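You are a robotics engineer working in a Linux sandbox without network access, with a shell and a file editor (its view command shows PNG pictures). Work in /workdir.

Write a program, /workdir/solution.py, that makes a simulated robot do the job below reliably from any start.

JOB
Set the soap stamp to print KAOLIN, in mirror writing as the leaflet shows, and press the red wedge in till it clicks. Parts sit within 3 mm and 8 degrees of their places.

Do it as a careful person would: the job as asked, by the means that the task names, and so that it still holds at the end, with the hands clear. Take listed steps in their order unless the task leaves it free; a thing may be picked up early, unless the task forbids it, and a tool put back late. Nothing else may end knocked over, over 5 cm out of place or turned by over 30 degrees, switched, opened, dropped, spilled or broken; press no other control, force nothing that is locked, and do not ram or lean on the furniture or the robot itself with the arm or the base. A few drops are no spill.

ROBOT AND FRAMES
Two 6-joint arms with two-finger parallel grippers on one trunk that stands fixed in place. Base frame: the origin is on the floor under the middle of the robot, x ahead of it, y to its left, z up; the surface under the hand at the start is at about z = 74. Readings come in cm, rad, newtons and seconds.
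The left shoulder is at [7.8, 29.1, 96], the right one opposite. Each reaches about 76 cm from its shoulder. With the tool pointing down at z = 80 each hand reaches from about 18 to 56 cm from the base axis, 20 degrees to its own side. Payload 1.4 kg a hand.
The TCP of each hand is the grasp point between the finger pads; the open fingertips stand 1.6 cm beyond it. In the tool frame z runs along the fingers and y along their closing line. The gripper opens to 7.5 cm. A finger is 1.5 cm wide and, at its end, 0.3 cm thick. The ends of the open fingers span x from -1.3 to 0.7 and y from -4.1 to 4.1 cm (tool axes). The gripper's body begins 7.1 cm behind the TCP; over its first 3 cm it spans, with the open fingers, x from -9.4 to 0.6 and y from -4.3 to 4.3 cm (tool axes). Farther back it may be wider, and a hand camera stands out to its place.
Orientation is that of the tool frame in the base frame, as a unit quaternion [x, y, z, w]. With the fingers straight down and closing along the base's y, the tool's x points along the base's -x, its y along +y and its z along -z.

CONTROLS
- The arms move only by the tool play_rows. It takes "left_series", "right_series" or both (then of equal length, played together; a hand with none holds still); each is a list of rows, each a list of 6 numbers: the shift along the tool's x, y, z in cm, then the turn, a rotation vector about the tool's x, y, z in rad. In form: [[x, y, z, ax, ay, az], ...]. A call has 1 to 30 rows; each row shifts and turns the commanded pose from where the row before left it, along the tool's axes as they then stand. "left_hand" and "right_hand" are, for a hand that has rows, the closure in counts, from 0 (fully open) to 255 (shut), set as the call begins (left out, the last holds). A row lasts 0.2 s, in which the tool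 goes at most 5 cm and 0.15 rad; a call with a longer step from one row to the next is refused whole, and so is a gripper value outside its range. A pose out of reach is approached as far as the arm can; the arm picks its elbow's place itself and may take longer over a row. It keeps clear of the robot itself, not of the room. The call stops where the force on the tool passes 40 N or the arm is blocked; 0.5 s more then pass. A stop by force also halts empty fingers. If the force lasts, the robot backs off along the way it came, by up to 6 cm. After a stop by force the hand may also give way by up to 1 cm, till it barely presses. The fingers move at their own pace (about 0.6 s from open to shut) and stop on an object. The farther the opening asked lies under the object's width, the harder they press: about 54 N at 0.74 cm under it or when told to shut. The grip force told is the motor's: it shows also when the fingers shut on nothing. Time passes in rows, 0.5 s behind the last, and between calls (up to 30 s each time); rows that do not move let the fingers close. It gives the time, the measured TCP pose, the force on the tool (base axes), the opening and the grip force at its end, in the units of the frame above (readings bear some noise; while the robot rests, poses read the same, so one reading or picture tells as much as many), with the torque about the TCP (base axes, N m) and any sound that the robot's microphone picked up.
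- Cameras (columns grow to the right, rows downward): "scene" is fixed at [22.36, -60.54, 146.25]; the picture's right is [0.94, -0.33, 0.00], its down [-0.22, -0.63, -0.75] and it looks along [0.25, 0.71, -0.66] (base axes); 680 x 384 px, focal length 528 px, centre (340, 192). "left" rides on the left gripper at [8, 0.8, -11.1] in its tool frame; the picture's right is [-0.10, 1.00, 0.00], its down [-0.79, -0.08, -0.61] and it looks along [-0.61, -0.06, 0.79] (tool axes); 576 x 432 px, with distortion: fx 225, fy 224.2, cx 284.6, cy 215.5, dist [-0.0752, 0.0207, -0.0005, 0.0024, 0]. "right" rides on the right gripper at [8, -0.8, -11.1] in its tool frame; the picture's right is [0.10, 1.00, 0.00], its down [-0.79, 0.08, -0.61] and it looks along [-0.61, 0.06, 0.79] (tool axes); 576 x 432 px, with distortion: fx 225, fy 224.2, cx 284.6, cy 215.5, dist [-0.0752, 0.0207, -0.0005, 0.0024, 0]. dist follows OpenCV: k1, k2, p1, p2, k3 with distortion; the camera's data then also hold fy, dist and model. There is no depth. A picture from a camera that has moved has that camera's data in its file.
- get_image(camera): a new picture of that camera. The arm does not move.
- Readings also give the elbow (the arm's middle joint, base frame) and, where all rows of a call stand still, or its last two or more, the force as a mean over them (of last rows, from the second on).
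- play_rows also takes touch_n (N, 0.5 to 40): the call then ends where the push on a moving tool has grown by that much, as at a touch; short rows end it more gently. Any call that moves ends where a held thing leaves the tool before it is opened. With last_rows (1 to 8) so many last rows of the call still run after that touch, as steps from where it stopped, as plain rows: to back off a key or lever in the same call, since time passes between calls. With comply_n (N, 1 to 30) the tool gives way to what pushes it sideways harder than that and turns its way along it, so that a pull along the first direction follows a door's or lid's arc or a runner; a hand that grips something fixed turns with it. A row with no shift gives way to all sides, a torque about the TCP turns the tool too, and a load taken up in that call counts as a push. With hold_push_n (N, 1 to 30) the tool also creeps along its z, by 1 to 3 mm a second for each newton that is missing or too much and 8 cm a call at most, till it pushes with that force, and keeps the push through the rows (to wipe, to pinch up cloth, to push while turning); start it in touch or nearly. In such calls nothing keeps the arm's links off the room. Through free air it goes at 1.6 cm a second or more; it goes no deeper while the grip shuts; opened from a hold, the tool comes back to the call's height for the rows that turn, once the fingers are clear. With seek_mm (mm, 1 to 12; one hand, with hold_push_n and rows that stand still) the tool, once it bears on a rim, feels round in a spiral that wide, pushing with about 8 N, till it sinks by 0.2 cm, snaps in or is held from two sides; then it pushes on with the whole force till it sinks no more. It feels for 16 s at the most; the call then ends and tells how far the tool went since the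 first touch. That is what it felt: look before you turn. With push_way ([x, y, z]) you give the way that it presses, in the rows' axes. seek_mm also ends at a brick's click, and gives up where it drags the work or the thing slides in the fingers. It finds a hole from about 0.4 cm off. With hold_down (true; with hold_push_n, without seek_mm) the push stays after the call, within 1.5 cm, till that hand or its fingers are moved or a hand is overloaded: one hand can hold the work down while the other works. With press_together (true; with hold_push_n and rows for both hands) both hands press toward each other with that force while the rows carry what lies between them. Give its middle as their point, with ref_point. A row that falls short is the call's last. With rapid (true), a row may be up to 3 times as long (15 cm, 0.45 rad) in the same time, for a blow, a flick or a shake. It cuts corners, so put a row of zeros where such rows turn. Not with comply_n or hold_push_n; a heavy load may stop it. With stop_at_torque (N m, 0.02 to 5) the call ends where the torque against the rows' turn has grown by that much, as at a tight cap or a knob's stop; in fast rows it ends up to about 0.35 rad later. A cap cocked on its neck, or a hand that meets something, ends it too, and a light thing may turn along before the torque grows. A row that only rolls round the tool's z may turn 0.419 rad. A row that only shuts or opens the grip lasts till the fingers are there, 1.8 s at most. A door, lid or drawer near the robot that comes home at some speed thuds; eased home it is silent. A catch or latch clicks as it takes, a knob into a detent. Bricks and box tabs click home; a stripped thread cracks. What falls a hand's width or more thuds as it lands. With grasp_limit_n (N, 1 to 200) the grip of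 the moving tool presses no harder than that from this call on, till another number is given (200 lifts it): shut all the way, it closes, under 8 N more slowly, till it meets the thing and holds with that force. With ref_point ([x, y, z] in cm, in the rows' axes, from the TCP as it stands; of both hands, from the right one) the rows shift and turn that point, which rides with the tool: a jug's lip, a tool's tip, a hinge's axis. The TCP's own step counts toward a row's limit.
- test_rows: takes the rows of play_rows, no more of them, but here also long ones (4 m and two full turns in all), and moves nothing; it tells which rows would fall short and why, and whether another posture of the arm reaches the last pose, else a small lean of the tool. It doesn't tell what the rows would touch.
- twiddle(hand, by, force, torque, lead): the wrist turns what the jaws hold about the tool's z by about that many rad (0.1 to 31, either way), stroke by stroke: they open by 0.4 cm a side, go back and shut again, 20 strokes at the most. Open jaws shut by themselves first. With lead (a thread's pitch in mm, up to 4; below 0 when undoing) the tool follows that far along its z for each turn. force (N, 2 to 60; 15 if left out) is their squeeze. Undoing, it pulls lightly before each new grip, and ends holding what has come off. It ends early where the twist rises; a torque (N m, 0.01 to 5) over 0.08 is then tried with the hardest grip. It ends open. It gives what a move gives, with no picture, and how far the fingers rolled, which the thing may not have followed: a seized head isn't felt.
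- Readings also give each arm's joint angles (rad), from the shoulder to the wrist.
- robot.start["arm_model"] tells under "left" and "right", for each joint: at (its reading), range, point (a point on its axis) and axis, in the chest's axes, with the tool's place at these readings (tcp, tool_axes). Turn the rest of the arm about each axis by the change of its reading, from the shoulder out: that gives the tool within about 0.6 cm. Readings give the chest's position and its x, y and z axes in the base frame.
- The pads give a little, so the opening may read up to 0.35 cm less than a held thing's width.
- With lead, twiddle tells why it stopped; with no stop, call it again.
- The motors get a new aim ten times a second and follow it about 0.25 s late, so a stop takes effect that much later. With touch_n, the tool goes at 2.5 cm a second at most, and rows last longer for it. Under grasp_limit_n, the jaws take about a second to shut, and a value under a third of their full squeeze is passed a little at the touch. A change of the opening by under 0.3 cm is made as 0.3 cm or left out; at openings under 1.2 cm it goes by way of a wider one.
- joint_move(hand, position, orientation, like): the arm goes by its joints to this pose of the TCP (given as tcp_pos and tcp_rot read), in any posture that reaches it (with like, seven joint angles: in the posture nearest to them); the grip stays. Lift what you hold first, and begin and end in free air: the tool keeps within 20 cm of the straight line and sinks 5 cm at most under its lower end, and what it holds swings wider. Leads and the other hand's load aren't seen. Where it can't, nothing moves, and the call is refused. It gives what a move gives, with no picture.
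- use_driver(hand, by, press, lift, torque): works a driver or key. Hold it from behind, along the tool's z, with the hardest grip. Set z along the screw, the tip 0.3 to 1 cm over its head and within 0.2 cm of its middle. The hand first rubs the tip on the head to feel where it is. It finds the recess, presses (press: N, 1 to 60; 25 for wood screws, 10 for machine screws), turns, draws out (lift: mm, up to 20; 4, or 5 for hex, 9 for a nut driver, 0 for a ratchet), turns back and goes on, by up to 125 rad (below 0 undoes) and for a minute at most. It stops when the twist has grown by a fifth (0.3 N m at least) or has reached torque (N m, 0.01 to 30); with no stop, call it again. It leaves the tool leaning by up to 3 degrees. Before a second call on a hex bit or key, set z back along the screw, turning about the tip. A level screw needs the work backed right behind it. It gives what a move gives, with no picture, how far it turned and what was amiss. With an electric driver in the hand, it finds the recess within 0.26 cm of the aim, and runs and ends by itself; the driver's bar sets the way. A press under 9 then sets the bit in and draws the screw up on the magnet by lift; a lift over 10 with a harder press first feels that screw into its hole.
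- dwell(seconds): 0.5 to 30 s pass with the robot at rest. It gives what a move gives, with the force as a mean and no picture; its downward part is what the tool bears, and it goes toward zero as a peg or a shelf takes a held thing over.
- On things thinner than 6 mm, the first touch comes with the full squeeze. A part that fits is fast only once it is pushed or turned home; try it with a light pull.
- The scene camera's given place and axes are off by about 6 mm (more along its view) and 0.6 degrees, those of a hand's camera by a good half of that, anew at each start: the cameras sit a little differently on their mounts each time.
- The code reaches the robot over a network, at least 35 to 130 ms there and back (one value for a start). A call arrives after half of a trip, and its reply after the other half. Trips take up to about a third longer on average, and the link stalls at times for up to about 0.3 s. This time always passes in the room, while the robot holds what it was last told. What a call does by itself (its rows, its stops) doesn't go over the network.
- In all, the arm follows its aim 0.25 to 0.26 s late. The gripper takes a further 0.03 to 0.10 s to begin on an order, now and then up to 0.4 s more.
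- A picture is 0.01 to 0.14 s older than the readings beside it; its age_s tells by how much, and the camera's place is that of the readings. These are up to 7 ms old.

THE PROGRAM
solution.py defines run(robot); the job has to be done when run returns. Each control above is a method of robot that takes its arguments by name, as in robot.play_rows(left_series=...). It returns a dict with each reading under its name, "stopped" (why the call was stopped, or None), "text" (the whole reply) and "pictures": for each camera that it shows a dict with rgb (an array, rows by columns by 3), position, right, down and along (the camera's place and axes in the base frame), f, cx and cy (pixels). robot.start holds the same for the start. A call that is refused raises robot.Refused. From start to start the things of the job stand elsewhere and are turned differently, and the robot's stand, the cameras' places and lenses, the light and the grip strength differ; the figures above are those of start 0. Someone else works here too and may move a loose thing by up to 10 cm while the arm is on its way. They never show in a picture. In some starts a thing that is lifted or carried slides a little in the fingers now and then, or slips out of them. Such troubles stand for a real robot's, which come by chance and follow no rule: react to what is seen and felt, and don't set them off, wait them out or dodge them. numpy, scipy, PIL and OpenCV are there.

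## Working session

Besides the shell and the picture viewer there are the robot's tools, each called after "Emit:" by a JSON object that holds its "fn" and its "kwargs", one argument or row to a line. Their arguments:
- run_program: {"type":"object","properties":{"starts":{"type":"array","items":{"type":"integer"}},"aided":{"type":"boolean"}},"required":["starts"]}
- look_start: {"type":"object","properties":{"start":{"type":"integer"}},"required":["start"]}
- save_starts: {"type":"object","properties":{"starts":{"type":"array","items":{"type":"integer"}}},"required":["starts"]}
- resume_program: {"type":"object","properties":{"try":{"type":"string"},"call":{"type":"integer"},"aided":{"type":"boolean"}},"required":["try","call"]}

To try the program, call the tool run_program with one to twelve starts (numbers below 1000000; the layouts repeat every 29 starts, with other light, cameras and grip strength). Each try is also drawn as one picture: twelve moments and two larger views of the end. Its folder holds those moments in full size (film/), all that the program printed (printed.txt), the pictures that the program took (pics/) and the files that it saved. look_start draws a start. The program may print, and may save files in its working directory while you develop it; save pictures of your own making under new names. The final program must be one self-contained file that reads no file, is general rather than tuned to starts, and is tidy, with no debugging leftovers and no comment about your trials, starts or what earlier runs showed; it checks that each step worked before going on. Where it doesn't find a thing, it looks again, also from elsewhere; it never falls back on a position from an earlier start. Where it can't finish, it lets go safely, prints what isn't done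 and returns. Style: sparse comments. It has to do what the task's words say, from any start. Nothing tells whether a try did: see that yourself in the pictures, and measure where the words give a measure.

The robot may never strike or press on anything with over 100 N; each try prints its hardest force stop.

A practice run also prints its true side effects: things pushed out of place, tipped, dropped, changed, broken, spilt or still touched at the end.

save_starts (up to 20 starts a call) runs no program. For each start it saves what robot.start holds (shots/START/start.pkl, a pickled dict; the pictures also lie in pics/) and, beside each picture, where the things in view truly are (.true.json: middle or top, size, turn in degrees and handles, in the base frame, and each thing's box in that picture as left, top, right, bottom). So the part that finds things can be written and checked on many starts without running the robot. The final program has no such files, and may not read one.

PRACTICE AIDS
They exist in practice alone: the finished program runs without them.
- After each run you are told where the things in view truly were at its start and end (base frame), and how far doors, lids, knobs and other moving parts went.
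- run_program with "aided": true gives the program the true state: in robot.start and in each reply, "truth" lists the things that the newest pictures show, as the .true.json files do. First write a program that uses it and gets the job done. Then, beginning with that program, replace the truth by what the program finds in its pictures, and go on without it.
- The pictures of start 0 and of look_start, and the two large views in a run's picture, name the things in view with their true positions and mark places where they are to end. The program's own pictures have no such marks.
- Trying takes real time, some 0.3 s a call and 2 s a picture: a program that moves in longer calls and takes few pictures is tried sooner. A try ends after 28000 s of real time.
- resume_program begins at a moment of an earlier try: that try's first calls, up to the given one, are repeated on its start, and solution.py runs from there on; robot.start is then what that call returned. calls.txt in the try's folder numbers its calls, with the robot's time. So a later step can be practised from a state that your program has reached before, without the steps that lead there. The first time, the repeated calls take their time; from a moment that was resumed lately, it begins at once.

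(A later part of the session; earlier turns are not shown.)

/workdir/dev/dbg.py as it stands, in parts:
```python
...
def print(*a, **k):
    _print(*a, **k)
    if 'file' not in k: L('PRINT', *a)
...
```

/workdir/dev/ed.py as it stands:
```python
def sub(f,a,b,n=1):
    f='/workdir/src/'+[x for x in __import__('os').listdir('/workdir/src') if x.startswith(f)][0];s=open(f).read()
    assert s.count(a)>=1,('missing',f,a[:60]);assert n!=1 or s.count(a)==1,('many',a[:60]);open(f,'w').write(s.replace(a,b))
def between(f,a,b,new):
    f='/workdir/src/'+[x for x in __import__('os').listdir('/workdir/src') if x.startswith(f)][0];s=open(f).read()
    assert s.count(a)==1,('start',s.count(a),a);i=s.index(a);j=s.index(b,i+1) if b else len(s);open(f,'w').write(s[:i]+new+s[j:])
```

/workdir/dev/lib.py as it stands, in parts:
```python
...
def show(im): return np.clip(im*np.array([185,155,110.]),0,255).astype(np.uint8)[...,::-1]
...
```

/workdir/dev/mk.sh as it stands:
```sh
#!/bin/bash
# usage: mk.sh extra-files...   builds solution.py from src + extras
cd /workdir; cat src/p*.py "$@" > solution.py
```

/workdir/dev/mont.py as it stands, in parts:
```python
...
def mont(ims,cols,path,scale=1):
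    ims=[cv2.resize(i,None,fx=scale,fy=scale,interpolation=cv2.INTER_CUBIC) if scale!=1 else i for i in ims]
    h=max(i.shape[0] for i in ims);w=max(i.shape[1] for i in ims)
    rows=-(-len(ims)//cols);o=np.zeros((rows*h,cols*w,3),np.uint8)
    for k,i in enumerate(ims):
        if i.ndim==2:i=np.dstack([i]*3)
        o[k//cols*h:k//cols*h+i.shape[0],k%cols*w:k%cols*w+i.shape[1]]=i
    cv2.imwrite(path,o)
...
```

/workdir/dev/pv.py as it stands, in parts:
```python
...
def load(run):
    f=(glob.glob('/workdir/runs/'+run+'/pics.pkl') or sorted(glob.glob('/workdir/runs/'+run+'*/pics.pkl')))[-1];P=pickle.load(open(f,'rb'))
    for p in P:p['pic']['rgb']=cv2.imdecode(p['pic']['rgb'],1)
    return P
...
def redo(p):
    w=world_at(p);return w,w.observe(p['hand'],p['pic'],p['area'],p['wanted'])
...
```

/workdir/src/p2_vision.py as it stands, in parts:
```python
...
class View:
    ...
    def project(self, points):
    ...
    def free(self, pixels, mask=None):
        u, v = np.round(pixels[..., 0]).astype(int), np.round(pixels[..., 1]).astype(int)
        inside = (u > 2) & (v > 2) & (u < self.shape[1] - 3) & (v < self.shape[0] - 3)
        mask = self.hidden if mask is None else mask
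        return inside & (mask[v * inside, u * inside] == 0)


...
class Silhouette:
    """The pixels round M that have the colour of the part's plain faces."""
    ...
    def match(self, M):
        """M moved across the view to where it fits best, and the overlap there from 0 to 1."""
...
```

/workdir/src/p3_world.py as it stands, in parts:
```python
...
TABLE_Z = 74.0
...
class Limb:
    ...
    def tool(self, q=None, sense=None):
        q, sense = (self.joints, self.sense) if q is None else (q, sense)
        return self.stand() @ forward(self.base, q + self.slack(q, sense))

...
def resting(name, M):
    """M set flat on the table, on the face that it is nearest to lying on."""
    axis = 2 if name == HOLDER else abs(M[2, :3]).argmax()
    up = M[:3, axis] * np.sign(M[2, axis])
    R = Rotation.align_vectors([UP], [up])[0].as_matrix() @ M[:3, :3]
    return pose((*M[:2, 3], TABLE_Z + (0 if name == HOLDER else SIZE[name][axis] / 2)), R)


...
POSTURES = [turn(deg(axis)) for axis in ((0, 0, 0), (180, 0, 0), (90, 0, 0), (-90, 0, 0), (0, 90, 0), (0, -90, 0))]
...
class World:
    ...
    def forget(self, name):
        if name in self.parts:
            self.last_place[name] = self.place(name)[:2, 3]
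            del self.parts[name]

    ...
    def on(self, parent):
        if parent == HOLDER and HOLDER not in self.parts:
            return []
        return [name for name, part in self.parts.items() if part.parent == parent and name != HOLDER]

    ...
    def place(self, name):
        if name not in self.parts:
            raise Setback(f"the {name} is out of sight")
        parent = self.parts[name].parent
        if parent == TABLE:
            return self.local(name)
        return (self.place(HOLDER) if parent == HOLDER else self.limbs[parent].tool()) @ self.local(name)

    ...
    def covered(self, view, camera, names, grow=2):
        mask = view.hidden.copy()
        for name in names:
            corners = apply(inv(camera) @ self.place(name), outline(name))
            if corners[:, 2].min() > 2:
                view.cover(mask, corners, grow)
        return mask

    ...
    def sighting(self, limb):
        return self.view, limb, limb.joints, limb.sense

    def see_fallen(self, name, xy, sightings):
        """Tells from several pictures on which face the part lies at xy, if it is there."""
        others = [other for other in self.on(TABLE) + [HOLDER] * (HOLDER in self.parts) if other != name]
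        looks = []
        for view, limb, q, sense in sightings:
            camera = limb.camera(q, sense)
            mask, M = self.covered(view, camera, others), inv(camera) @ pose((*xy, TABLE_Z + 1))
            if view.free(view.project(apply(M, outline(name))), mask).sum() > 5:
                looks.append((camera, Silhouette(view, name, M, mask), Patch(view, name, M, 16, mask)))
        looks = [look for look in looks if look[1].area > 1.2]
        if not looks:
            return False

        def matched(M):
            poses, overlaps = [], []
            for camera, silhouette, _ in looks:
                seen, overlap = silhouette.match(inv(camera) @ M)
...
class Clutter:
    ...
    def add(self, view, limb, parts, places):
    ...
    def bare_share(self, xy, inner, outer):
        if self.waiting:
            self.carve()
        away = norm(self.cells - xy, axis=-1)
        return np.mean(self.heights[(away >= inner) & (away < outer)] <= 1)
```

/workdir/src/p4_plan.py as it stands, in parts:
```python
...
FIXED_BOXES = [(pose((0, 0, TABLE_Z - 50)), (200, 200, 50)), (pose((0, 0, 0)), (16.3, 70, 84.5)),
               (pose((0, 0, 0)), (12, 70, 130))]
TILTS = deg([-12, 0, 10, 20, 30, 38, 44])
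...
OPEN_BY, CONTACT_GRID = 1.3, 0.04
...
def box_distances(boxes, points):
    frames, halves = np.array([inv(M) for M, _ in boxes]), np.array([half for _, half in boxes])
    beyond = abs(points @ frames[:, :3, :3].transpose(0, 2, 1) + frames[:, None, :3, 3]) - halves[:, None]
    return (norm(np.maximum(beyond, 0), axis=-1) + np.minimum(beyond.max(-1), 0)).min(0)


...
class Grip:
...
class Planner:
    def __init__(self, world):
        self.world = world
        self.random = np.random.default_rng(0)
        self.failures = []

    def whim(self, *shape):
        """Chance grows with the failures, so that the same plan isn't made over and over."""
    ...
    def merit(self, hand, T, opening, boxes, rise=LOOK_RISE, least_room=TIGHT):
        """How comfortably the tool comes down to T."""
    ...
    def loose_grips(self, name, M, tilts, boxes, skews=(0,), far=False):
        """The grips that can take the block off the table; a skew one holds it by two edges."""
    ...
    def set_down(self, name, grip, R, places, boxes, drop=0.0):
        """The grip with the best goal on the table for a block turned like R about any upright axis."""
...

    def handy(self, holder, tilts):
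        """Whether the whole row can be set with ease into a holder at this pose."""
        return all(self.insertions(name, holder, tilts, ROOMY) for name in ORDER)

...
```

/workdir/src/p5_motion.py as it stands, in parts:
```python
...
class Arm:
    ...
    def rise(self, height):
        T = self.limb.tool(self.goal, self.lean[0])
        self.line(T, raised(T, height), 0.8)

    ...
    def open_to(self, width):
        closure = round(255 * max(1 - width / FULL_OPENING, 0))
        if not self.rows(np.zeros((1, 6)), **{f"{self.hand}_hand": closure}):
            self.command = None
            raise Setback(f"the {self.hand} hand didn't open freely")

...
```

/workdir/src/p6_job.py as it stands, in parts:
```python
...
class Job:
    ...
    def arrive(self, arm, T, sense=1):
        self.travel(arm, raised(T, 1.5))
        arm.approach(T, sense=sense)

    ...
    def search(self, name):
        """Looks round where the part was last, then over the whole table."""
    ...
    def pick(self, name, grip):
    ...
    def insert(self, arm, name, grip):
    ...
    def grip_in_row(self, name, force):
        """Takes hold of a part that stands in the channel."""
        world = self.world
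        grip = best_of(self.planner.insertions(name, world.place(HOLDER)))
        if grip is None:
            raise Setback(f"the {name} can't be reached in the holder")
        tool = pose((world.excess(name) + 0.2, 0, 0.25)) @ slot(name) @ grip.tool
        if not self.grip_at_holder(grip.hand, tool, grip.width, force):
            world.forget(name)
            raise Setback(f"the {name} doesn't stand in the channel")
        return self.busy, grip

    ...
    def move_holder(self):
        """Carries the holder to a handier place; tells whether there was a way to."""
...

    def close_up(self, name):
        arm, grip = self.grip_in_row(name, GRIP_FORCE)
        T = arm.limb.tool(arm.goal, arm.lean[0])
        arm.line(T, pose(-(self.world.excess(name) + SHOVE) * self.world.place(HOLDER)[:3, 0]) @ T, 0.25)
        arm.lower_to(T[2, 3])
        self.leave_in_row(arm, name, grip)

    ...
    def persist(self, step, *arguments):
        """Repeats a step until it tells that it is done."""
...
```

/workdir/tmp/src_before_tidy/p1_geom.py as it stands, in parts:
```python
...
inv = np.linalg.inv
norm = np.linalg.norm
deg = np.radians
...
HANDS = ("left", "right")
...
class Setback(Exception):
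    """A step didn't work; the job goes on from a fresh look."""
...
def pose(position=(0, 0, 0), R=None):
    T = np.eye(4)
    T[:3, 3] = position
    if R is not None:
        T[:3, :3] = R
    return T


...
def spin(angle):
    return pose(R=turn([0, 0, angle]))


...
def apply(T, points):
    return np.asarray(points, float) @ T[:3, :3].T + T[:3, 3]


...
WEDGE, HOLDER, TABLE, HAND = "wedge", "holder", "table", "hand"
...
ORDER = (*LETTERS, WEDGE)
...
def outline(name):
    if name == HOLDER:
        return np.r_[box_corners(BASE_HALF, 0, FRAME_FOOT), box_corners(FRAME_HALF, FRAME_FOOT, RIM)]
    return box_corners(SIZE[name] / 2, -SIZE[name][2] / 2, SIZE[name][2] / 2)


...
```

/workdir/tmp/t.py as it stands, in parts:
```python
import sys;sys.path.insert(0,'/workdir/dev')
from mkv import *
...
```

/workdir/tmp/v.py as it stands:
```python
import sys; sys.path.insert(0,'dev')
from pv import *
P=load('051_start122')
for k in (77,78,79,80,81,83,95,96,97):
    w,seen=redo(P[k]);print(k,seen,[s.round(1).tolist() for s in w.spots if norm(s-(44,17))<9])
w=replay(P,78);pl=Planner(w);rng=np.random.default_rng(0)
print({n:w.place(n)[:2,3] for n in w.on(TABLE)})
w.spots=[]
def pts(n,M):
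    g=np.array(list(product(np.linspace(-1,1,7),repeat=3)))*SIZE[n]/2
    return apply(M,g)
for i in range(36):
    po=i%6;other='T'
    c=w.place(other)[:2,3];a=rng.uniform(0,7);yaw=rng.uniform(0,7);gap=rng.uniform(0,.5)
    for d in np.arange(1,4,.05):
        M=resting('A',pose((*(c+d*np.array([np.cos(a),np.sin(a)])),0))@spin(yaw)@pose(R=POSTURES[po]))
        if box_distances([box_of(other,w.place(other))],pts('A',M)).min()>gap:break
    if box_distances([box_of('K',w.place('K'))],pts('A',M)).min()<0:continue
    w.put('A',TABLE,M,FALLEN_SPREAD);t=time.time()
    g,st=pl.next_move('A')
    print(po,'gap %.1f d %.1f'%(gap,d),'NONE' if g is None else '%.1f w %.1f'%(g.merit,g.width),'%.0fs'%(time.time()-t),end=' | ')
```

```bash
cd /workdir && cat > tmp/e.py <<'EOF'
import sys; sys.path.insert(0,'/workdir/dev')
from ed import *
sub('p4','''    def handy(self, holder, tilts):''','''    def clearing(self, name):
        """A neighbour that hems the block in, and a grip that sets it a little way off without turning it."""
        world = self.world
        xy = world.place(name)[:2, 3]
        shifts = [spin(angle) @ pose((3.5, 0, 0)) @ spin(-angle) for angle in deg(np.arange(0, 360, 30))]
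        for other in sorted(set(world.on(TABLE)) - {name} - self.shifted, key=lambda other: other not in ORDER):
            M, boxes = world.place(other), {hand: self.boxes(hand, [other]) for hand in HANDS}
            if norm(M[:2, 3] - xy) > 4.5:
                continue
            goals = sorted((shift @ M for shift in shifts), key=lambda goal: -norm(goal[:2, 3] - xy))[:5]
            for goal, grip in product(goals, self.loose_grips(other, M, TILTS, boxes)[:8]):
                around = boxes[grip.hand]
                if (box_distances(around[len(FIXED_BOXES):], goal[None, :3, 3]) > 2
                        and world.clutter.bare_share(goal[:2, 3], 0, 2) == 1
                        and self.merit(grip.hand, goal @ grip.tool, grip.width + OPEN_BY, around) > -np.inf):
                    return other, Grip(grip.hand, grip.tool, grip.width, 0, goal)
        return None, None

    def handy(self, holder, tilts):''')
sub('p4','''        self.failures = []

''','''        self.failures, self.shifted = [], set()

''')
sub('p6','''            if grip is None:
                self.move_holder()
                raise Setback(f"the {name} can't be gripped")
''','''            if grip is None:
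                self.make_room(name)
                raise Setback(f"the {name} couldn't be gripped where it lay")
''')
sub('p6','''    def close_up(self, name):''','''    def make_room(self, name):
        other, grip = self.planner.clearing(name)
        if grip is None:
            self.move_holder()
            return
        arm = self.pick(other, grip)
        self.planner.shifted |= {other} - set(ORDER)
        self.set_down(arm, other, grip)

    def close_up(self, name):''')
EOF
python3 tmp/e.py; cat dev/res.py; python3 - <<'EOF'
import sys; sys.path.insert(0,'/workdir/dev')
from pv import *
P=load('051_start122');print(P[77]['call'])
EOF
sed -i "s/^    g,st=pl.next_move('A')/    if i not in (4,33):continue\n    g,st=pl.next_move('A');print(pl.clearing('A'))/" tmp/v.py; python3 tmp/v.py | tail -22
```

```text
# ---- resume from a picture of an earlier try
def resumed(robot, run, k):
    P = pickle.load(open('/workdir/runs/%s/pics.pkl' % run, 'rb'))[:k + 1]
    start = pickle.load(open('/workdir/shots/0/start.pkl', 'rb'))
    now, robot.start = robot.start, start
    job = Job(robot); w = job.world; b = w.belief
    for p in P:
        if p['area'] is None and p is not P[-1]: continue
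        s = p['snap']; p['pic']['rgb'] = cv2.imdecode(p['pic']['rgb'], 1)
        b.mean, b.covariance, b.index = s['mean'].copy(), s['cov'].copy(), dict(s['index'])
        w.parts = {n: Part(**d) for n, d in s['parts'].items()}
        for h, d in s['limbs'].items(): vars(w.limbs[h]).update(d)
        w.spots, w.last_place = list(s['spots']), dict(s['last'])
        w.observe(p['hand'], p['pic'], p['area'], p['wanted'])
    o = robot.dwell(seconds=0.5)
    for a in job.arms.values():
        a.reply = o; a.limb.read(o); a.regain(0)
    job.busy = job.arms[p['hand']]
    return job
def _run(robot):
    TEST(resumed(robot, *RESUME))
322
80 {'E', 'K', 'holder', 'wedge'} []
81 {'T', 'holder', 'K'} [[43.0, 17.2]]
83 {'T', 'holder', 'K'} [[43.0, 17.2]]
95 {'K', 'holder'} [[43.4, 17.3]]
96 {'T', 'holder', 'K'} [[43.0, 17.2]]
97 {'K', 'holder'} [[43.0, 17.3]]
{'K': array([45.616, 15.442]), 'T': array([43.614, 19.232]), 'E': array([49.842, -3.829]), 'wedge': array([57.859, 12.114])}
('K', Grip(hand='left', tool=array([[-0.985, -0.   ,  0.174, -0.418],
       [-0.   ,  1.   , -0.   ,  0.   ],
       [-0.174, -0.   , -0.985,  1.375],
       [ 0.   ,  0.   ,  0.   ,  1.   ]]), width=np.float64(2.0008623871423894), merit=0, goal=array([[ 0.141, -0.99 ,  0.   , 42.585],
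       [ 0.99 ,  0.141,  0.   , 13.692],
       [-0.   ,  0.   ,  1.   , 75.203],
       [ 0.   ,  0.   ,  0.   ,  1.   ]])))
4 gap 0.4 d 2.9 NONE 1s | ('K', Grip(hand='left', tool=array([[-0.985, -0.   ,  0.174, -0.418],
       [-0.   ,  1.   , -0.   ,  0.   ],
       [-0.174, -0.   , -0.985,  1.375],
       [ 0.   ,  0.   ,  0.   ,  1.   ]]), width=np.float64(2.0008623871423894), merit=0, goal=array([[ 0.141, -0.99 ,  0.   , 42.585],
       [ 0.99 ,  0.141,  0.   , 13.692],
       [-0.   ,  0.   ,  1.   , 75.203],
       [ 0.   ,  0.   ,  0.   ,  1.   ]])))
3 gap 0.1 d 2.4 NONE 0s | 
```

```bash
cd /workdir && sed -i 's/shifts = \[spin(angle) @ pose((3.5, 0, 0)) @ spin(-angle) for/shifts = [pose(turn(angle * UP) @ (3.5, 0, 0)) for/' src/p4_plan.py && cat > tmp/x.py <<'EOF'
RESUME=('051_start122',77)
def TEST(job):
    job.make_room_test = True
    job.search('A')
    job.make_room('A')
    for n in 'AK': print(job.persist(job.set_part,n))
    print(job.persist(job.lock))
    job.persist(job.withdraw)
EOF
dev/mk.sh dev/dbg.py dev/res.py tmp/x.py
cat > dev/sab2.py <<'EOF'


# ---- practice only: drop some parts once, right beside another block or the holder
_pick = Job.pick
_rng = np.random.default_rng(int(time.time()))
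def _drop(job, name, grip, done=set()):
    arm = _pick(job, name, grip)
    w = job.world
    if name not in done and name in ORDER and _rng.random() < 0.5:
        done.add(name)
        for _ in range(60):
            other = _rng.choice(w.on(TABLE) + [HOLDER])
            a = _rng.uniform(0, 7)
            xy = w.place(other)[:2, 3] + 2.3 * np.array([np.cos(a), np.sin(a)])
            if other == HOLDER: xy = apply(w.place(HOLDER), (_rng.uniform(-5, 5), _rng.choice([-3.9, 3.9, 0]), 0))[:2]
            T = arm.limb.tool(); T[:3, 3] += np.r_[xy, TABLE_Z + 5.5 + (other == HOLDER)] - w.place(name)[:3, 3]
            if job.planner.merit(arm.hand, T, 3.5, job.planner.boxes(arm.hand), 1) > -np.inf: break
        else:
            return arm
        job.arrive(arm, T)
        arm.open_to(3.5); job.robot.dwell(seconds=1); job.world.forget(name); arm.rise(2)
        raise Setback('SABOTAGE ' + name + ' by ' + other)
    done.add(name)
    return arm
Job.pick = _drop
EOF
```

```text
(no output)
```

Emit:
{"fn": "resume_program", "kwargs": {
  "try": "051_start122",
  "call": 322,
  "aided": true
}}

```text
start 122: the program ran to its end; ended at 992 s after 76 calls; force stops 0; side effects: none; picture: runs/052_start122/film.png
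truly, at the start (base frame, cm): stamp holder middle [43.6, 5.8, 75.8], turned -99.0 degrees; letter n block middle [54.0, 8.4, 75.2], turned 69.0 degrees; letter i block middle [59.3, -14.4, 75.2], turned -109.0 degrees; letter l block middle [34.1, 29.8, 75.2], turned -108.0 degrees; letter o block middle [61.1, 18.4, 75.2], turned 145.0 degrees; letter a block middle [34.5, 15.2, 75.2], turned 178.0 degrees; letter k block middle [45.4, 16.3, 75.2], turned 82.0 degrees; lock wedge middle [57.7, 13.1, 75.0], turned -43.0 degrees; letter t block middle [43.3, 20.0, 75.2], turned -90.0 degrees; battery pack middle [47.3, 38.0, 76.2], turned -90.0 degrees; letter e block middle [49.8, -3.0, 75.2], turned -90.0 degrees; mould tube middle [53.3, -21.0, 80.0], turned -90.0 degrees; kaolin dose jar middle [56.3, 36.5, 76.7], turned -90.0 degrees; clamp knob middle [47.3, 45.5, 75.0], turned -90.0 degrees; stand post middle [47.3, 52.5, 82.8], turned -90.0 degrees; silicone end plug middle [47.8, -30.0, 75.0], turned -90.0 degrees
truly, at the end (base frame, cm): stamp holder middle [43.6, 5.8, 75.8], turned -99.0 degrees; letter n block middle [44.3, 9.8, 77.9], turned 81.0 degrees; letter i block middle [44.1, 8.6, 77.9], turned -99.0 degrees; letter l block middle [43.9, 7.4, 77.9], turned -99.0 degrees; letter o block middle [43.7, 6.0, 77.9], turned -99.0 degrees; letter a block middle [42.8, 18.1, 75.0], turned 137.0 degrees; letter k block middle [45.4, 16.3, 75.2], turned 82.0 degrees; lock wedge middle [57.7, 13.1, 75.0], turned -43.0 degrees; letter e block middle [49.8, -3.0, 75.2], turned -90.0 degrees; letter t block middle [43.3, 20.1, 75.2], turned -90.0 degrees; mould tube middle [53.3, -21.0, 80.0], turned -90.0 degrees; silicone end plug middle [47.8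, -30.0, 75.0], turned -90.0 degrees; soap stamp leaflet middle [78.6, 4.5, 87.3], turned -82.0 degrees; column mould base middle [54.8, -45.0, 82.5], turned -90.0 degrees; battery pack middle [47.3, 38.0, 76.2], turned -90.0 degrees; flower screen middle [56.8, -30.0, 75.1], turned -90.0 degrees
Traceback (most recent call last):
  File "solution.py", line 2414, in run
    _run(Spy(robot))
    ~~~~^^^^^^^^^^^^
  File "solution.py", line 2440, in _run
    TEST(resumed(robot, *RESUME))
    ~~~~^^^^^^^^^^^^^^^^^^^^^^^^^
  File "solution.py", line 2444, in TEST
    job.search('A')
    ~~~~~~~~~~^^^^^
  File "solution.py", line 1986, in search
    raise Lost(f"the {name} isn't to be found")
<run_path>.Lost: the A isn't to be found

calls 76 pics 68 time 991.9 cpu 44
```

```bash
cd /workdir && grep -v approach runs/052_start122/log.txt | sed -n '25,200p' | cut -c1-130 | head -50
```

```text
  768   pic 24 r h h:0.00 
  768   pic 25 r h h:0.00 
  768   pic 26 r h h:0.00  grip [0. 0. 0.] rel [ 0.63 -7.04  2.17] [-9.  0. -7.] TRUE [-0.01  0.07  0.  ] yaw 0 tilt 0
  768   pic 27 l Oh h:0.00 
  768   pic 28 l EKThw h:0.01 
  768   pic 29 l Ehw h:0.05 
  768   pic 30 l AKTh h:0.00 
  768   pic 31 l Ah h:0.00 A:0.16 
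  768   pic 32 l ATh h:0.14 
  768   pic 33 l Ehw h:0.11 
  768   pic 34 l w  
  768   pic 35 l E  
  768   pic 36 r h h:0.09 
  768   pic 37 r   
  768   pic 38 l KTh h:0.00 
  768   pic 39 r   
  768   pic 40 r KT  
  768   pic 41 l   
  768   pic 42 l AOh O:0.09 h:0.00  grip [0.12 0.06 0.05] rel [-2.33 -7.53  2.04] [-0.  0. 90.] TRUE [-0.01  0.07  0.  ] yaw 0 til
  768   pic 43 r AOh h:0.00 
  768   pic 44 l Ah h:0.00 A:0.05! 
  768   pic 45 l KTh h:0.27 
  768   pic 46 l Kh h:0.10 
  799  inspect [41.1  14.26] (30,)
  807   pic 47 l h h:0.01 
  807  inspect [43.1  17.26] (19, 0, 6.0)
  816   pic 48 l KTh h:0.04 
  816  inspect [42.85 17.51] (19, 1.7, 6.0)
  825   pic 49 l K  
  825  inspect [42.85 17.51] (19, -1.7, 6.0)
  839   pic 50 l KTh h:0.00 
  839   FALLEN A False TRUE [42.8, 18.1, 75.0] 137.0 90
  839  inspect [47. 16.] (30,)
  849   pic 51 l KThw h:0.00 
  849  inspect [32. 16.] (30,)
  856   pic 52 l Th h:0.00 
  856  inspect [47.  0.] (30,)
  864   pic 53 l EKhw h:0.00 
  864  inspect [47. 30.] (30,)
  872   pic 54 l KTh h:0.00 
  872  inspect [32.  0.] (30,)
  884   pic 55 l h h:0.00 
  884  inspect [32. 30.] (30,)
  895   pic 56 l h h:0.01 
  895  inspect [60. 16.] (30,)
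  902   pic 57 l hw h:0.08 
  902  inspect [60.  0.] (30,)
  908   pic 58 l Ehw h:0.00 
  908  inspect [60. 30.] (30,)
  915   pic 59 l h h:0.00 
```

```bash
cd /workdir && cat > tmp/v.py <<'EOF'
import sys; sys.path.insert(0,'dev')
from pv import *
P=load('052_start122')
S=[]
for k in (48,49,50):
    w,seen=redo(P[k]);S.append(w.sighting(w.limbs['l' and P[k]['hand']]))
S=[(v,w.limbs[l.hand],q,s) for v,l,q,s in S]
xy=np.array([42.85,17.51]);name='A'
others = [other for other in w.on(TABLE) + [HOLDER] if other != name]
ims=[]
for view,limb,q,sense in S:
    camera = limb.camera(q, sense)
    mask, M = w.covered(view, camera, others), inv(camera) @ pose((*xy, TABLE_Z + 1))
    sil=Silhouette(view,name,M,mask)
    best=max((sil.match(inv(camera)@resting(name, pose((*xy, 0)) @ spin(yaw) @ pose(R=R)))[1],i,round(np.degrees(yaw))) for i,R in enumerate(POSTURES) for yaw in deg(np.arange(0,360,10)))
    print(view.free(view.project(apply(M, outline(name))), mask).sum(),sil.area,best)
    n=sil.shape.shape[0];lo=sil.low
    im=show(view.image)[lo[1]:lo[1]+n,lo[0]:lo[0]+n].copy();b=im.copy();b[sil.open[:b.shape[0],:b.shape[1]]==0]//=3;b[sil.shape[:b.shape[0],:b.shape[1]]>0]=(0,255,0)
    ims+=[cv2.resize(x,(240,240)) for x in (im,b)]
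mont(ims,6,'tmp/a.png',.8)
EOF
python3 tmp/v.py
```

```text
5 4.613072520324242 (0.9122697710990906, 3, 320)
5 2.8738473343767956 (0.9081984162330627, 3, 320)
3 1.946147836789331 (0.8861966133117676, 3, 140)
```

View /workdir/tmp/a.png

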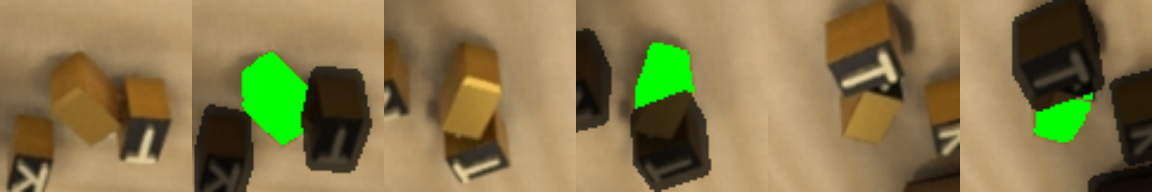

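```bash
cd /workdir && cat > tmp/e.py <<'EOF'
import sys; sys.path.insert(0,'/workdir/dev')
from ed import *
sub('p3','''            if view.free(view.project(apply(M, outline(name))), mask).sum() > 5:
''','''            corners = view.project(apply(M, outline(name)))
            if view.free(corners).sum() > 5 and view.free(corners, mask).sum() > 2:
''')
EOF
python3 tmp/e.py; dev/mk.sh dev/dbg.py dev/res.py tmp/x.py
```

```text
(no output)
```

Emit:
{"fn": "resume_program", "kwargs": {
  "try": "051_start122",
  "call": 322,
  "aided": true
}}

```text
start 122: the program ran to its end; ended at 1242 s after 196 calls; force stops 0; side effects: none; picture: runs/053_start122/film.png
truly, at the start (base frame, cm): stamp holder middle [43.6, 5.8, 75.8], turned -99.0 degrees; letter n block middle [54.0, 8.4, 75.2], turned 69.0 degrees; letter i block middle [59.3, -14.4, 75.2], turned -109.0 degrees; letter l block middle [34.1, 29.8, 75.2], turned -108.0 degrees; letter o block middle [61.1, 18.4, 75.2], turned 145.0 degrees; letter a block middle [34.5, 15.2, 75.2], turned 178.0 degrees; letter k block middle [45.4, 16.3, 75.2], turned 82.0 degrees; lock wedge middle [57.7, 13.1, 75.0], turned -43.0 degrees; letter t block middle [43.3, 20.0, 75.2], turned -90.0 degrees; battery pack middle [47.3, 38.0, 76.2], turned -90.0 degrees; letter e block middle [49.8, -3.0, 75.2], turned -90.0 degrees; mould tube middle [53.3, -21.0, 80.0], turned -90.0 degrees; kaolin dose jar middle [56.3, 36.5, 76.7], turned -90.0 degrees; clamp knob middle [47.3, 45.5, 75.0], turned -90.0 degrees; stand post middle [47.3, 52.5, 82.8], turned -90.0 degrees; silicone end plug middle [47.8, -30.0, 75.0], turned -90.0 degrees
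truly, at the end (base frame, cm): stamp holder middle [43.6, 5.8, 75.8], turned -99.0 degrees; letter n block middle [44.3, 9.8, 77.9], turned 81.0 degrees; letter i block middle [44.1, 8.6, 77.9], turned -99.0 degrees; letter l block middle [43.9, 7.4, 77.9], turned -99.0 degrees; letter o block middle [43.7, 6.1, 77.9], turned -99.0 degrees; letter a block middle [43.5, 4.7, 77.9], turned -99.0 degrees; letter k block middle [43.2, 3.3, 77.9], turned -99.0 degrees; lock wedge middle [43.0, 1.8, 77.8], turned -100.0 degrees; stand post middle [47.3, 52.5, 82.8], turned -90.0 degrees; battery pack middle [47.3, 38.0, 76.2], turned -90.0 degrees; clamp knob middle [47.3, 45.5, 75.0], turned -90.0 degrees; silicone end plug middle [47.8, -30.0, 75.0], turned -90.0 degrees; column mould base middle [54.8, -45.0, 82.5], turned -90.0 degrees; letter t block middle [43.3, 20.1, 75.2], turned -90.0 degrees; kaolin dose jar middle [56.3, 36.5, 76.7], turned -90.0 degrees; mould tube middle [53.3, -21.0, 80.0], turned -90.0 degrees
Setback: the left arm stopped: stopped in row 1 (left hand): the held thing left the tool; the commanded pose is now the measured one
True
True
True
calls 196 pics 91 time 1241.6 cpu 53
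```

```bash
cd /workdir && dev/mk.sh dev/dbg.py dev/sab2.py
```

```text
(no output)
```

Emit:
{"fn": "run_program", "kwargs": {
  "starts": [118,120,124,125,126,129],
  "aided": true
}}

```text
start 118: the program ran to its end; ended at 965 s after 419 calls; force stops 0; side effects: none; picture: runs/054_start118/film.png
truly, at the start (base frame, cm): stamp holder middle [36.2, -4.4, 75.8], turned 89.0 degrees; letter n block middle [43.7, 2.6, 75.2], turned -163.0 degrees; letter i block middle [49.0, 10.4, 75.2], turned -178.0 degrees; letter l block middle [52.5, 6.7, 75.2], turned 159.0 degrees; letter o block middle [51.7, -15.3, 75.2], turned -46.0 degrees; letter a block middle [56.5, 10.1, 75.2], turned 170.0 degrees; letter k block middle [53.8, 2.4, 75.2], turned -110.0 degrees; lock wedge middle [61.5, 5.3, 75.0], turned 66.0 degrees; letter e block middle [49.8, -8.0, 75.2], turned -90.0 degrees; letter t block middle [43.3, 15.0, 75.2], turned -90.0 degrees; mould tube middle [53.3, -26.0, 80.0], turned -90.0 degrees; silicone end plug middle [47.8, -35.0, 75.0], turned -90.0 degrees; battery pack middle [47.3, 33.0, 76.2], turned -90.0 degrees; kaolin dose jar middle [56.3, 31.5, 76.7], turned -90.0 degrees; flower screen middle [56.8, -35.0, 75.1], turned -90.0 degrees; clamp knob middle [47.3, 40.5, 75.0], turned -90.0 degrees
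truly, at the end (base frame, cm): stamp holder middle [35.6, 3.0, 75.8], turned 49.0 degrees; letter n block middle [33.0, 0.0, 77.9], turned 49.0 degrees; letter i block middle [33.8, 0.9, 77.9], turned 49.0 degrees; letter l block middle [34.5, 1.8, 77.9], turned 49.0 degrees; letter o block middle [35.5, 2.8, 77.9], turned -131.0 degrees; letter a block middle [36.4, 3.9, 77.9], turned 49.0 degrees; letter k block middle [37.3, 5.0, 77.9], turned 49.0 degrees; lock wedge middle [38.3, 6.1, 77.8], turned 49.0 degrees; stand post middle [47.3, 47.5, 82.8], turned -90.0 degrees; battery pack middle [47.3, 33.0, 76.2], turned -90.0 degrees; silicone end plug middle [47.8, -35.0, 75.0], turned -90.0 degrees; mould tube middle [53.3, -26.0, 80.0], turned -90.0 degrees; column mould base middle [54.8, -50.0, 82.5], turned -90.0 degrees; holder arm middle [55.3, 43.3, 74.7], turned 180.0 degrees; kaolin dose jar middle [56.3, 31.5, 76.7], turned -90.0 degrees; flower screen middle [56.8, -35.0, 75.1], turned -90.0 degrees
Setback: SABOTAGE L by holder
Setback: the L isn't to be found
Setback: the L couldn't be gripped where it lay
Setback: SABOTAGE A by T
Setback: SABOTAGE K by E
The stamp reads KAOLIN in mirror writing, and the wedge has clicked.
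calls 419 pics 97 time 965.0 cpu 53

start 120: the program ran to its end; ended at 854 s after 379 calls; force stops 0; side effects: none; picture: runs/054_start120/film.png
truly, at the start (base frame, cm): stamp holder middle [51.2, 7.1, 75.8], turned -12.0 degrees; letter n block middle [40.6, 3.9, 75.2], turned -123.0 degrees; letter i block middle [48.6, -8.9, 75.2], turned -39.0 degrees; letter l block middle [63.4, 0.7, 75.2], turned 5.0 degrees; letter o block middle [43.0, -0.8, 75.2], turned 142.0 degrees; letter a block middle [37.5, 16.6, 75.2], turned -42.0 degrees; letter k block middle [35.1, -7.1, 75.2], turned -160.0 degrees; lock wedge middle [55.0, 15.2, 75.0], turned 115.0 degrees; letter t block middle [48.3, 15.0, 75.2], turned -90.0 degrees; mould tube middle [58.3, -26.0, 80.0], turned -90.0 degrees; letter e block middle [54.8, -8.0, 75.2], turned -90.0 degrees; silicone end plug middle [52.8, -35.0, 75.0], turned -90.0 degrees; battery pack middle [52.3, 33.0, 76.2], turned -90.0 degrees; flower screen middle [61.8, -35.0, 75.1], turned -90.0 degrees; kaolin dose jar middle [61.3, 31.5, 76.7], turned -90.0 degrees; clamp knob middle [52.3, 40.5, 75.0], turned -90.0 degrees
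truly, at the end (base frame, cm): stamp holder middle [51.2, 7.1, 75.8], turned -12.0 degrees; letter n block middle [47.2, 8.0, 77.9], turned -12.0 degrees; letter i block middle [48.4, 7.7, 77.9], turned -12.0 degrees; letter l block middle [49.5, 7.5, 77.9], turned -12.0 degrees; letter o block middle [50.9, 7.2, 77.9], turned 168.0 degrees; letter a block middle [52.3, 6.9, 77.9], turned -12.0 degrees; letter k block middle [53.6, 6.6, 77.9], turned -12.0 degrees; lock wedge middle [55.1, 6.3, 77.8], turned -12.0 degrees; battery pack middle [52.3, 33.0, 76.2], turned -90.0 degrees; silicone end plug middle [52.8, -35.0, 75.0], turned -90.0 degrees; mould tube middle [58.3, -26.0, 80.0], turned -90.0 degrees; holder arm middle [60.3, 43.3, 74.7], turned 180.0 degrees; letter t block middle [48.1, 15.1, 75.2], turned -86.0 degrees; column mould base middle [59.8, -50.0, 82.5], turned -90.0 degrees; kaolin dose jar middle [61.3, 31.5, 76.7], turned -90.0 degrees; flower screen middle [61.8, -35.0, 75.1], turned -90.0 degrees
Setback: SABOTAGE I by O
Setback: the I isn't where it was
Setback: SABOTAGE L by T
Setback: SABOTAGE A by wedge
Setback: SABOTAGE K by E
Setback: SABOTAGE wedge by T
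The stamp reads KAOLIN in mirror writing, and the wedge has clicked.
calls 379 pics 86 time 854.1 cpu 44

start 124: the program ran to its end; ended at 914 s after 399 calls; force stops 0; side effects: none; picture: runs/054_start124/film.png
truly, at the start (base frame, cm): stamp holder middle [46.1, 5.6, 75.8], turned -128.0 degrees; letter n block middle [57.4, 16.1, 75.2], turned 39.0 degrees; letter i block middle [57.5, -3.7, 75.2], turned 98.0 degrees; letter l block middle [34.1, -11.8, 75.2], turned -5.0 degrees; letter o block middle [45.2, -15.3, 75.2], turned -52.0 degrees; letter a block middle [60.2, 23.0, 75.2], turned -107.0 degrees; letter k block middle [34.7, -0.4, 75.2], turned -106.0 degrees; lock wedge middle [60.4, 5.8, 75.0], turned 13.0 degrees; letter t block middle [48.3, 15.0, 75.2], turned -90.0 degrees; mould tube middle [58.3, -26.0, 80.0], turned -90.0 degrees; silicone end plug middle [52.8, -35.0, 75.0], turned -90.0 degrees; letter e block middle [54.8, -8.0, 75.2], turned -90.0 degrees; battery pack middle [52.3, 33.0, 76.2], turned -90.0 degrees; flower screen middle [61.8, -35.0, 75.1], turned -90.0 degrees; kaolin dose jar middle [61.3, 31.5, 76.7], turned -90.0 degrees; clamp knob middle [52.3, 40.5, 75.0], turned -90.0 degrees
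truly, at the end (base frame, cm): stamp holder middle [46.1, 5.6, 75.8], turned -128.0 degrees; letter n block middle [48.6, 8.8, 77.9], turned 52.0 degrees; letter i block middle [47.9, 7.9, 77.9], turned -128.0 degrees; letter l block middle [47.1, 7.0, 77.9], turned -128.0 degrees; letter o block middle [46.3, 5.9, 77.9], turned 52.0 degrees; letter a block middle [45.4, 4.8, 77.9], turned -129.0 degrees; letter k block middle [44.5, 3.7, 77.9], turned -129.0 degrees; lock wedge middle [43.6, 2.4, 77.8], turned -129.0 degrees; stand post middle [52.3, 47.5, 82.8], turned -90.0 degrees; battery pack middle [52.3, 33.0, 76.2], turned -90.0 degrees; silicone end plug middle [52.8, -35.0, 75.0], turned -90.0 degrees; mould tube middle [58.3, -26.0, 80.0], turned -90.0 degrees; column mould base middle [59.8, -50.0, 82.5], turned -90.0 degrees; holder arm middle [60.3, 43.3, 74.7], turned 180.0 degrees; letter t block middle [48.3, 15.0, 75.2], turned -90.0 degrees; kaolin dose jar middle [61.3, 31.5, 76.7], turned -90.0 degrees
Setback: the N has moved
Setback: the N doesn't sit right in the fingers
Setback: SABOTAGE L by holder
Setback: SABOTAGE A by T
Setback: SABOTAGE K by T
Setback: SABOTAGE wedge by T
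The stamp reads KAOLIN in mirror writing, and the wedge has clicked.
calls 399 pics 89 time 914.4 cpu 47

start 125: the program ran to its end; ended at 1408 s after 566 calls; force stops 0; side effects: none; picture: runs/054_start125/film.png
truly, at the start (base frame, cm): stamp holder middle [43.5, 5.7, 75.8], turned -97.0 degrees; letter n block middle [49.3, 15.4, 75.2], turned 141.0 degrees; letter i block middle [62.9, 8.8, 75.2], turned -124.0 degrees; letter l block middle [52.6, 3.1, 75.2], turned -25.0 degrees; letter o block middle [54.4, 23.9, 75.2], turned 134.0 degrees; letter a block middle [49.1, 19.1, 75.2], turned -177.0 degrees; letter k block middle [46.3, -5.5, 75.2], turned 9.0 degrees; lock wedge middle [33.8, 3.1, 75.0], turned -47.0 degrees; letter t block middle [43.3, 20.0, 75.2], turned -90.0 degrees; battery pack middle [47.3, 38.0, 76.2], turned -90.0 degrees; letter e block middle [49.8, -3.0, 75.2], turned -90.0 degrees; kaolin dose jar middle [56.3, 36.5, 76.7], turned -90.0 degrees; clamp knob middle [47.3, 45.5, 75.0], turned -90.0 degrees; mould tube middle [53.3, -21.0, 80.0], turned -90.0 degrees; stand post middle [47.3, 52.5, 82.8], turned -90.0 degrees; silicone end plug middle [47.8, -30.0, 75.0], turned -90.0 degrees
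truly, at the end (base frame, cm): stamp holder middle [43.5, 5.7, 75.8], turned -97.0 degrees; letter n block middle [44.1, 9.7, 77.9], turned -97.0 degrees; letter i block middle [43.9, 8.6, 77.9], turned -98.0 degrees; letter l block middle [43.7, 7.4, 77.9], turned -98.0 degrees; letter o block middle [43.6, 6.0, 77.9], turned -98.0 degrees; letter a block middle [43.4, 4.6, 77.9], turned -98.0 degrees; letter k block middle [43.2, 3.2, 77.9], turned -98.0 degrees; lock wedge middle [43.0, 1.7, 77.8], turned 82.0 degrees; stand post middle [47.3, 52.5, 82.8], turned -90.0 degrees; battery pack middle [47.3, 38.0, 76.2], turned -90.0 degrees; clamp knob middle [47.3, 45.5, 75.0], turned -90.0 degrees; silicone end plug middle [47.8, -30.0, 75.0], turned -90.0 degrees; letter t block middle [43.3, 20.0, 75.2], turned -90.0 degrees; kaolin dose jar middle [56.3, 36.5, 76.7], turned -90.0 degrees; column mould base middle [54.8, -45.0, 82.5], turned -90.0 degrees; holder arm middle [55.3, 48.3, 74.7], turned -180.0 degrees
Setback: SABOTAGE N by wedge
Setback: the N isn't where it was
Setback: SABOTAGE I by L
Setback: the I isn't where it was
Setback: the I isn't where it was
Setback: the I isn't where it was
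Setback: SABOTAGE O by T
Setback: SABOTAGE K by wedge
Setback: the K isn't where it was
Setback: the K isn't where it was
Setback: the K isn't where it was
Setback: the K isn't where it was
The stamp reads KAOLIN in mirror writing, and the wedge has clicked.
calls 566 pics 137 time 1407.5 cpu 97

start 126: the program ran to its end; ended at 538 s after 259 calls; force stops 0; side effects: none; picture: runs/054_start126/film.png
truly, at the start (base frame, cm): stamp holder middle [34.3, -1.9, 75.8], turned 25.0 degrees; letter n block middle [39.6, 19.5, 75.2], turned 49.0 degrees; letter i block middle [53.5, 8.9, 75.2], turned 115.0 degrees; letter l block middle [47.3, 29.6, 75.2], turned 64.0 degrees; letter o block middle [55.4, 31.1, 75.2], turned -153.0 degrees; letter a block middle [38.5, 40.4, 75.2], turned -117.0 degrees; letter k block middle [39.4, 9.3, 75.2], turned -136.0 degrees; lock wedge middle [50.9, 22.5, 75.0], turned 147.0 degrees; battery pack middle [47.3, 48.0, 76.2], turned -90.0 degrees; mould tube middle [53.3, -11.0, 80.0], turned -90.0 degrees; clamp knob middle [47.3, 55.5, 75.0], turned -90.0 degrees; silicone end plug middle [47.8, -20.0, 75.0], turned -90.0 degrees; letter e block middle [49.8, 7.0, 75.2], turned -90.0 degrees; letter t block middle [43.3, 30.0, 75.2], turned -90.0 degrees; kaolin dose jar middle [56.3, 46.5, 76.7], turned -90.0 degrees; holder arm middle [55.3, 58.3, 74.7], turned -180.0 degrees
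truly, at the end (base frame, cm): stamp holder middle [34.2, -1.9, 75.8], turned 25.0 degrees; letter n block middle [30.6, -3.7, 77.9], turned -155.0 degrees; letter i block middle [31.6, -3.1, 77.9], turned -155.0 degrees; letter l block middle [32.7, -2.7, 77.9], turned 25.0 degrees; letter o block middle [34.0, -2.1, 77.9], turned 25.0 degrees; letter a block middle [35.3, -1.5, 77.9], turned 25.0 degrees; letter k block middle [36.5, -0.9, 77.9], turned 25.0 degrees; lock wedge middle [37.9, -0.2, 77.8], turned -155.0 degrees; battery pack middle [47.3, 48.0, 76.2], turned -90.0 degrees; letter t block middle [43.3, 30.0, 75.2], turned -90.0 degrees; stand post middle [47.3, 62.5, 82.8], turned -90.0 degrees; clamp knob middle [47.3, 55.5, 75.0], turned -90.0 degrees; column mould base middle [54.8, -35.0, 82.5], turned -90.0 degrees; kaolin dose jar middle [56.3, 46.5, 76.7], turned -90.0 degrees; silicone end plug middle [47.8, -20.0, 75.0], turned -90.0 degrees; holder arm middle [55.3, 58.3, 74.7], turned -180.0 degrees
Setback: SABOTAGE I by A
Setback: SABOTAGE O by wedge
The stamp reads KAOLIN in mirror writing, and the wedge has clicked.
calls 259 pics 66 time 538.3 cpu 28

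start 129: the program ran to its end; ended at 816 s after 365 calls; force stops 0; side effects: none; picture: runs/054_start129/film.png
truly, at the start (base frame, cm): stamp holder middle [40.0, -10.4, 75.8], turned -21.0 degrees; letter n block middle [33.1, 5.1, 75.2], turned 5.0 degrees; letter i block middle [53.6, -3.6, 75.2], turned -154.0 degrees; letter l block middle [52.7, 11.7, 75.2], turned 150.0 degrees; letter o block middle [34.0, -18.7, 75.2], turned 131.0 degrees; letter a block middle [58.0, -11.1, 75.2], turned 123.0 degrees; letter k block middle [37.6, 0.2, 75.2], turned 6.0 degrees; lock wedge middle [56.1, 17.8, 75.0], turned -132.0 degrees; stand post middle [47.3, 42.5, 82.8], turned -90.0 degrees; clamp knob middle [47.3, 35.5, 75.0], turned -90.0 degrees; battery pack middle [47.3, 28.0, 76.2], turned -90.0 degrees; letter e block middle [49.8, -13.0, 75.2], turned -90.0 degrees; holder arm middle [55.3, 38.3, 74.7], turned 180.0 degrees; mould tube middle [53.3, -31.0, 80.0], turned -90.0 degrees; kaolin dose jar middle [56.3, 26.5, 76.7], turned -90.0 degrees; silicone end plug middle [47.8, -40.0, 75.0], turned -90.0 degrees
truly, at the end (base frame, cm): stamp holder middle [40.0, -10.4, 75.8], turned -21.0 degrees; letter n block middle [36.2, -8.9, 77.9], turned -21.0 degrees; letter i block middle [37.3, -9.4, 77.9], turned -21.0 degrees; letter l block middle [38.4, -9.8, 77.9], turned -21.0 degrees; letter o block middle [39.7, -10.3, 77.9], turned 159.0 degrees; letter a block middle [41.1, -10.8, 77.9], turned -21.0 degrees; letter k block middle [42.4, -11.3, 77.9], turned -21.0 degrees; lock wedge middle [43.8, -11.9, 77.8], turned 158.0 degrees; stand post middle [47.3, 42.5, 82.8], turned -90.0 degrees; silicone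 end plug middle [47.8, -40.0, 75.0], turned -90.0 degrees; clamp knob middle [47.3, 35.5, 75.0], turned -90.0 degrees; battery pack middle [47.3, 28.0, 76.2], turned -90.0 degrees; mould tube middle [53.3, -31.0, 80.0], turned -90.0 degrees; holder arm middle [55.3, 38.3, 74.7], turned 180.0 degrees; flower screen middle [56.8, -40.0, 75.1], turned -90.0 degrees; column mould base middle [54.8, -55.0, 82.5], turned -90.0 degrees
Setback: SABOTAGE I by holder
Setback: the I has slid in the fingers
Setback: SABOTAGE L by T
Setback: SABOTAGE A by holder
The stamp reads KAOLIN in mirror writing, and the wedge has clicked.
calls 365 pics 82 time 816.2 cpu 44
```

```bash
cd /workdir && grep -v "approach\|line\|squeeze\|seated" runs/054_start125/log.txt | awk '/SABOTAGE K/,0' | cut -c1-165 | grep -v " inspect" | head -64
```

```text
  818 PRINT Setback: SABOTAGE K by wedge
  825   pic 81 l h h:0.00 
  833   pic 82 l h h:0.00 
  848   pic 83 r hw h:0.09 w:0.10! 
  855   pic 84 r h h:0.08 w:0.08! 
  862   pic 85 r Eh h:0.06 
  869   pic 86 r Thw h:0.08 w:0.14! 
  878   pic 87 r h h:0.02 
  888   pic 88 r h h:0.08 
  903   pic 89 l h h:0.00 
  903   FALLEN K True [31.51  3.05 74.7 ] z [-0.61  0.8   0.  ] x [ 0. -0.  1.] TRUE [32.7, 3.1, 74.7] 177.0 90
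  903 PLAN K call 377 stage [34.  0.] up 0.0>1.0 left tilt 44 merit 3.1 at [31.08  3.62] q [-0.79  0.45  2.55 -0.7   0.09  0.08]
  914   pic 90 l h h:0.02 
  914   track K False 
  914 PRINT Setback: the K isn't where it was
  923   pic 91 l h h:0.00 
  930   pic 92 l h h:0.00 
  945   pic 93 r h h:0.09 
  960   pic 94 l h h:0.00 
  960   FALLEN K True [31.55  3.13 74.7 ] z [-0.61  0.79  0.  ] x [-0.  0.  1.] TRUE [32.7, 3.1, 74.7] 177.0 90
  960 PLAN K call 395 stage [34.  0.] up 0.0>1.0 left tilt 44 merit 1.6 at [31.12  3.69] q [-0.79  0.45  2.55 -0.7   0.09  0.08]
  971   pic 95 l h h:0.02 
  971   track K False 
  971 PRINT Setback: the K isn't where it was
  980   pic 96 l h h:0.00 
  986   pic 97 l h h:0.00 
  994   pic 98 l h h:0.01 
 1006   pic 99 l h h:0.00 
 1006   FALLEN K True [31.54  3.08 74.7 ] z [-0.61  0.79 -0.  ] x [-0. -0.  1.] TRUE [32.7, 3.1, 74.7] 177.0 90
 1006 PLAN K call 412 stage [34. -3.] up -0.0>1.0 left tilt 44 merit 0.4 at [31.1   3.65] q [-0.79  0.45  2.55 -0.7   0.09  0.08]
 1018   pic 100 l h h:0.02 
 1018   track K False 
 1018 PRINT Setback: the K isn't where it was
 1028   pic 101 l h h:0.01 w:0.16! 
 1041   pic 102 l h h:0.00 w:0.17! w:0.17! w:0.17! 
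 1056   pic 103 r h h:0.08 
 1070   pic 104 l h h:0.06 
 1070   FALLEN K True [31.49  3.1  74.7 ] z [-0.6  0.8  0. ] x [-0. -0.  1.] TRUE [32.7, 3.1, 74.7] 177.0 90
 1070 PLAN K call 431 stage [34.  0.] up 0.0>1.0 left tilt 44 merit -1.1 at [31.06  3.67] q [-0.79  0.45  2.55 -0.7   0.1   0.09]
 1080   pic 105 l h h:0.00 
 1080   track K False 
 1080 PRINT Setback: the K isn't where it was
 1090   pic 106 l h h:0.00 
 1100   pic 107 l h h:0.02 
 1116   pic 108 r h h:0.09 
 1130   pic 109 l hw h:0.00 
 1130   FALLEN K True [31.51  3.1  74.7 ] z [-0.63  0.78 -0.  ] x [-0.  0.  1.] TRUE [32.7, 3.1, 74.7] 177.0 90
 1130 PLAN K call 449 stage [34.  0.] up -0.0>1.0 left tilt 44 merit -2.2 at [31.06  3.66] q [-0.8   0.45  2.55 -0.7   0.07  0.06]
 1142   pic 110 l h h:0.10 
 1142   track K True 
 1148   pic 111 l  h:0.02! h:0.02! h:0.02! 
 1148   track K False 
 1155   pic 112 l h h:0.02 
 1155   track K True 
 1160   pic 113 l  h:0.02! h:0.02! h:0.02! 
 1160   track K True K:0.23
 1179   pic 114 l Kh K:0.12 h:0.00 w:0.06! w:0.06!  grip [-0.02  0.02  0.23] rel [ 4.49 -7.44  2.32] [ -3. -10. -44.] TRUE [ 4.37 -7.51  2.3 ] yaw -45 tilt 10
 1189 PLAN K call 470 straight left tilt 0 merit 8.2 at [33.84  0.11] q [-0.94  0.74  1.68  0.65  0.    1.52]
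 1196   pic 115 l Kh h:0.00 w:0.17! 
 1201   pic 116 l h h:0.00 
 1201   track K True 
 1214   pic 117 l Kh K:0.07 h:0.03  grip [-0.02 -0.02 -0.35] rel [ 0.68 -0.01  3.4 ] [-0. -0.  0.] TRUE [ 0.53 -0.02  3.5 ] yaw 0 tilt 0
 1218   pic 118 l Kh K:0.08 h:0.06  grip [-0.01 -0.02 -0.57] rel [0.87 0.23 1.16] [-0. -0. -0.] TRUE [0.8  0.22 1.2 ] yaw -1 tilt 0
 1222   pic 119 l Kh K:0.09 h:0.02  grip [-0.01 -0.03 -0.84] rel [0.6  0.03 1.21] [-0. -0. -0.] TRUE [0.51 0.08 1.3 ] yaw -1 tilt 1
```

```bash
cd /workdir && grep -v "approach\|line\|seated" runs/054_start118/log.txt | awk '/SABOTAGE L/,/couldn/' | cut -c1-150 | grep -v "pic .* [lr] [A-Za-z]* *h:[0-9.]* *$" | head -50
```

```text
  169 PRINT Setback: SABOTAGE L by holder
  169  inspect [40.2  -7.26] (30,)
  176  inspect [40.45 -7.26] (19, 0, 6.0)
  185  inspect [47.  0.] (30,)
  191  inspect [32.  0.] (30,)
  198  inspect [ 47. -16.] (30,)
  205  inspect [ 32. -16.] (30,)
  212  inspect [60.  0.] (30,)
  218  inspect [ 60. -16.] (30,)
  232   pic 29 r EO O:0.15 
  232  inspect [47. 16.] (30,)
  240   pic 30 r KT  
  240  inspect [32. 16.] (30,)
  248  inspect [60. 16.] (30,)
  262   pic 32 l AKw  
  262  inspect [47. 30.] (30,)
  271   pic 33 l   
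  271  inspect [32. 30.] (30,)
  280  inspect [60. 30.] (30,)
  289   pic 35 l   
  289  inspect [71.5 32. ] (19, 0, 6.0)
  289  inspect [71.5 32. ] (19, 1.7, 6.0)
  289  inspect [71.5 32. ] (19, -1.7, 6.0)
  307   squeeze 3.63 20.0
  324   squeeze 0.0 39.5
  340   squeeze 0.0 11.1
  356   squeeze 0.0 0.1
  358 PRINT Setback: the L isn't to be found
  358  inspect [40.2  -7.26] (30,)
  365  inspect [40.2  -6.76] (19, 0, 6.0)
  375  inspect [40.2  -6.76] (19, 1.7, 6.0)
  389  inspect [40.2  -6.76] (19, -1.7, 6.0)
  402   FALLEN L True [39.99 -7.49 75.2 ] z [-0. -0.  1.] x [-0.93  0.37 -0.  ] TRUE [39.9, -7.1, 75.2] 159.0 0
  426   squeeze 5.17 51.3
  446  inspect [35.8   2.91] (28,)
  452 PRINT Setback: the L couldn't be gripped where it lay
```

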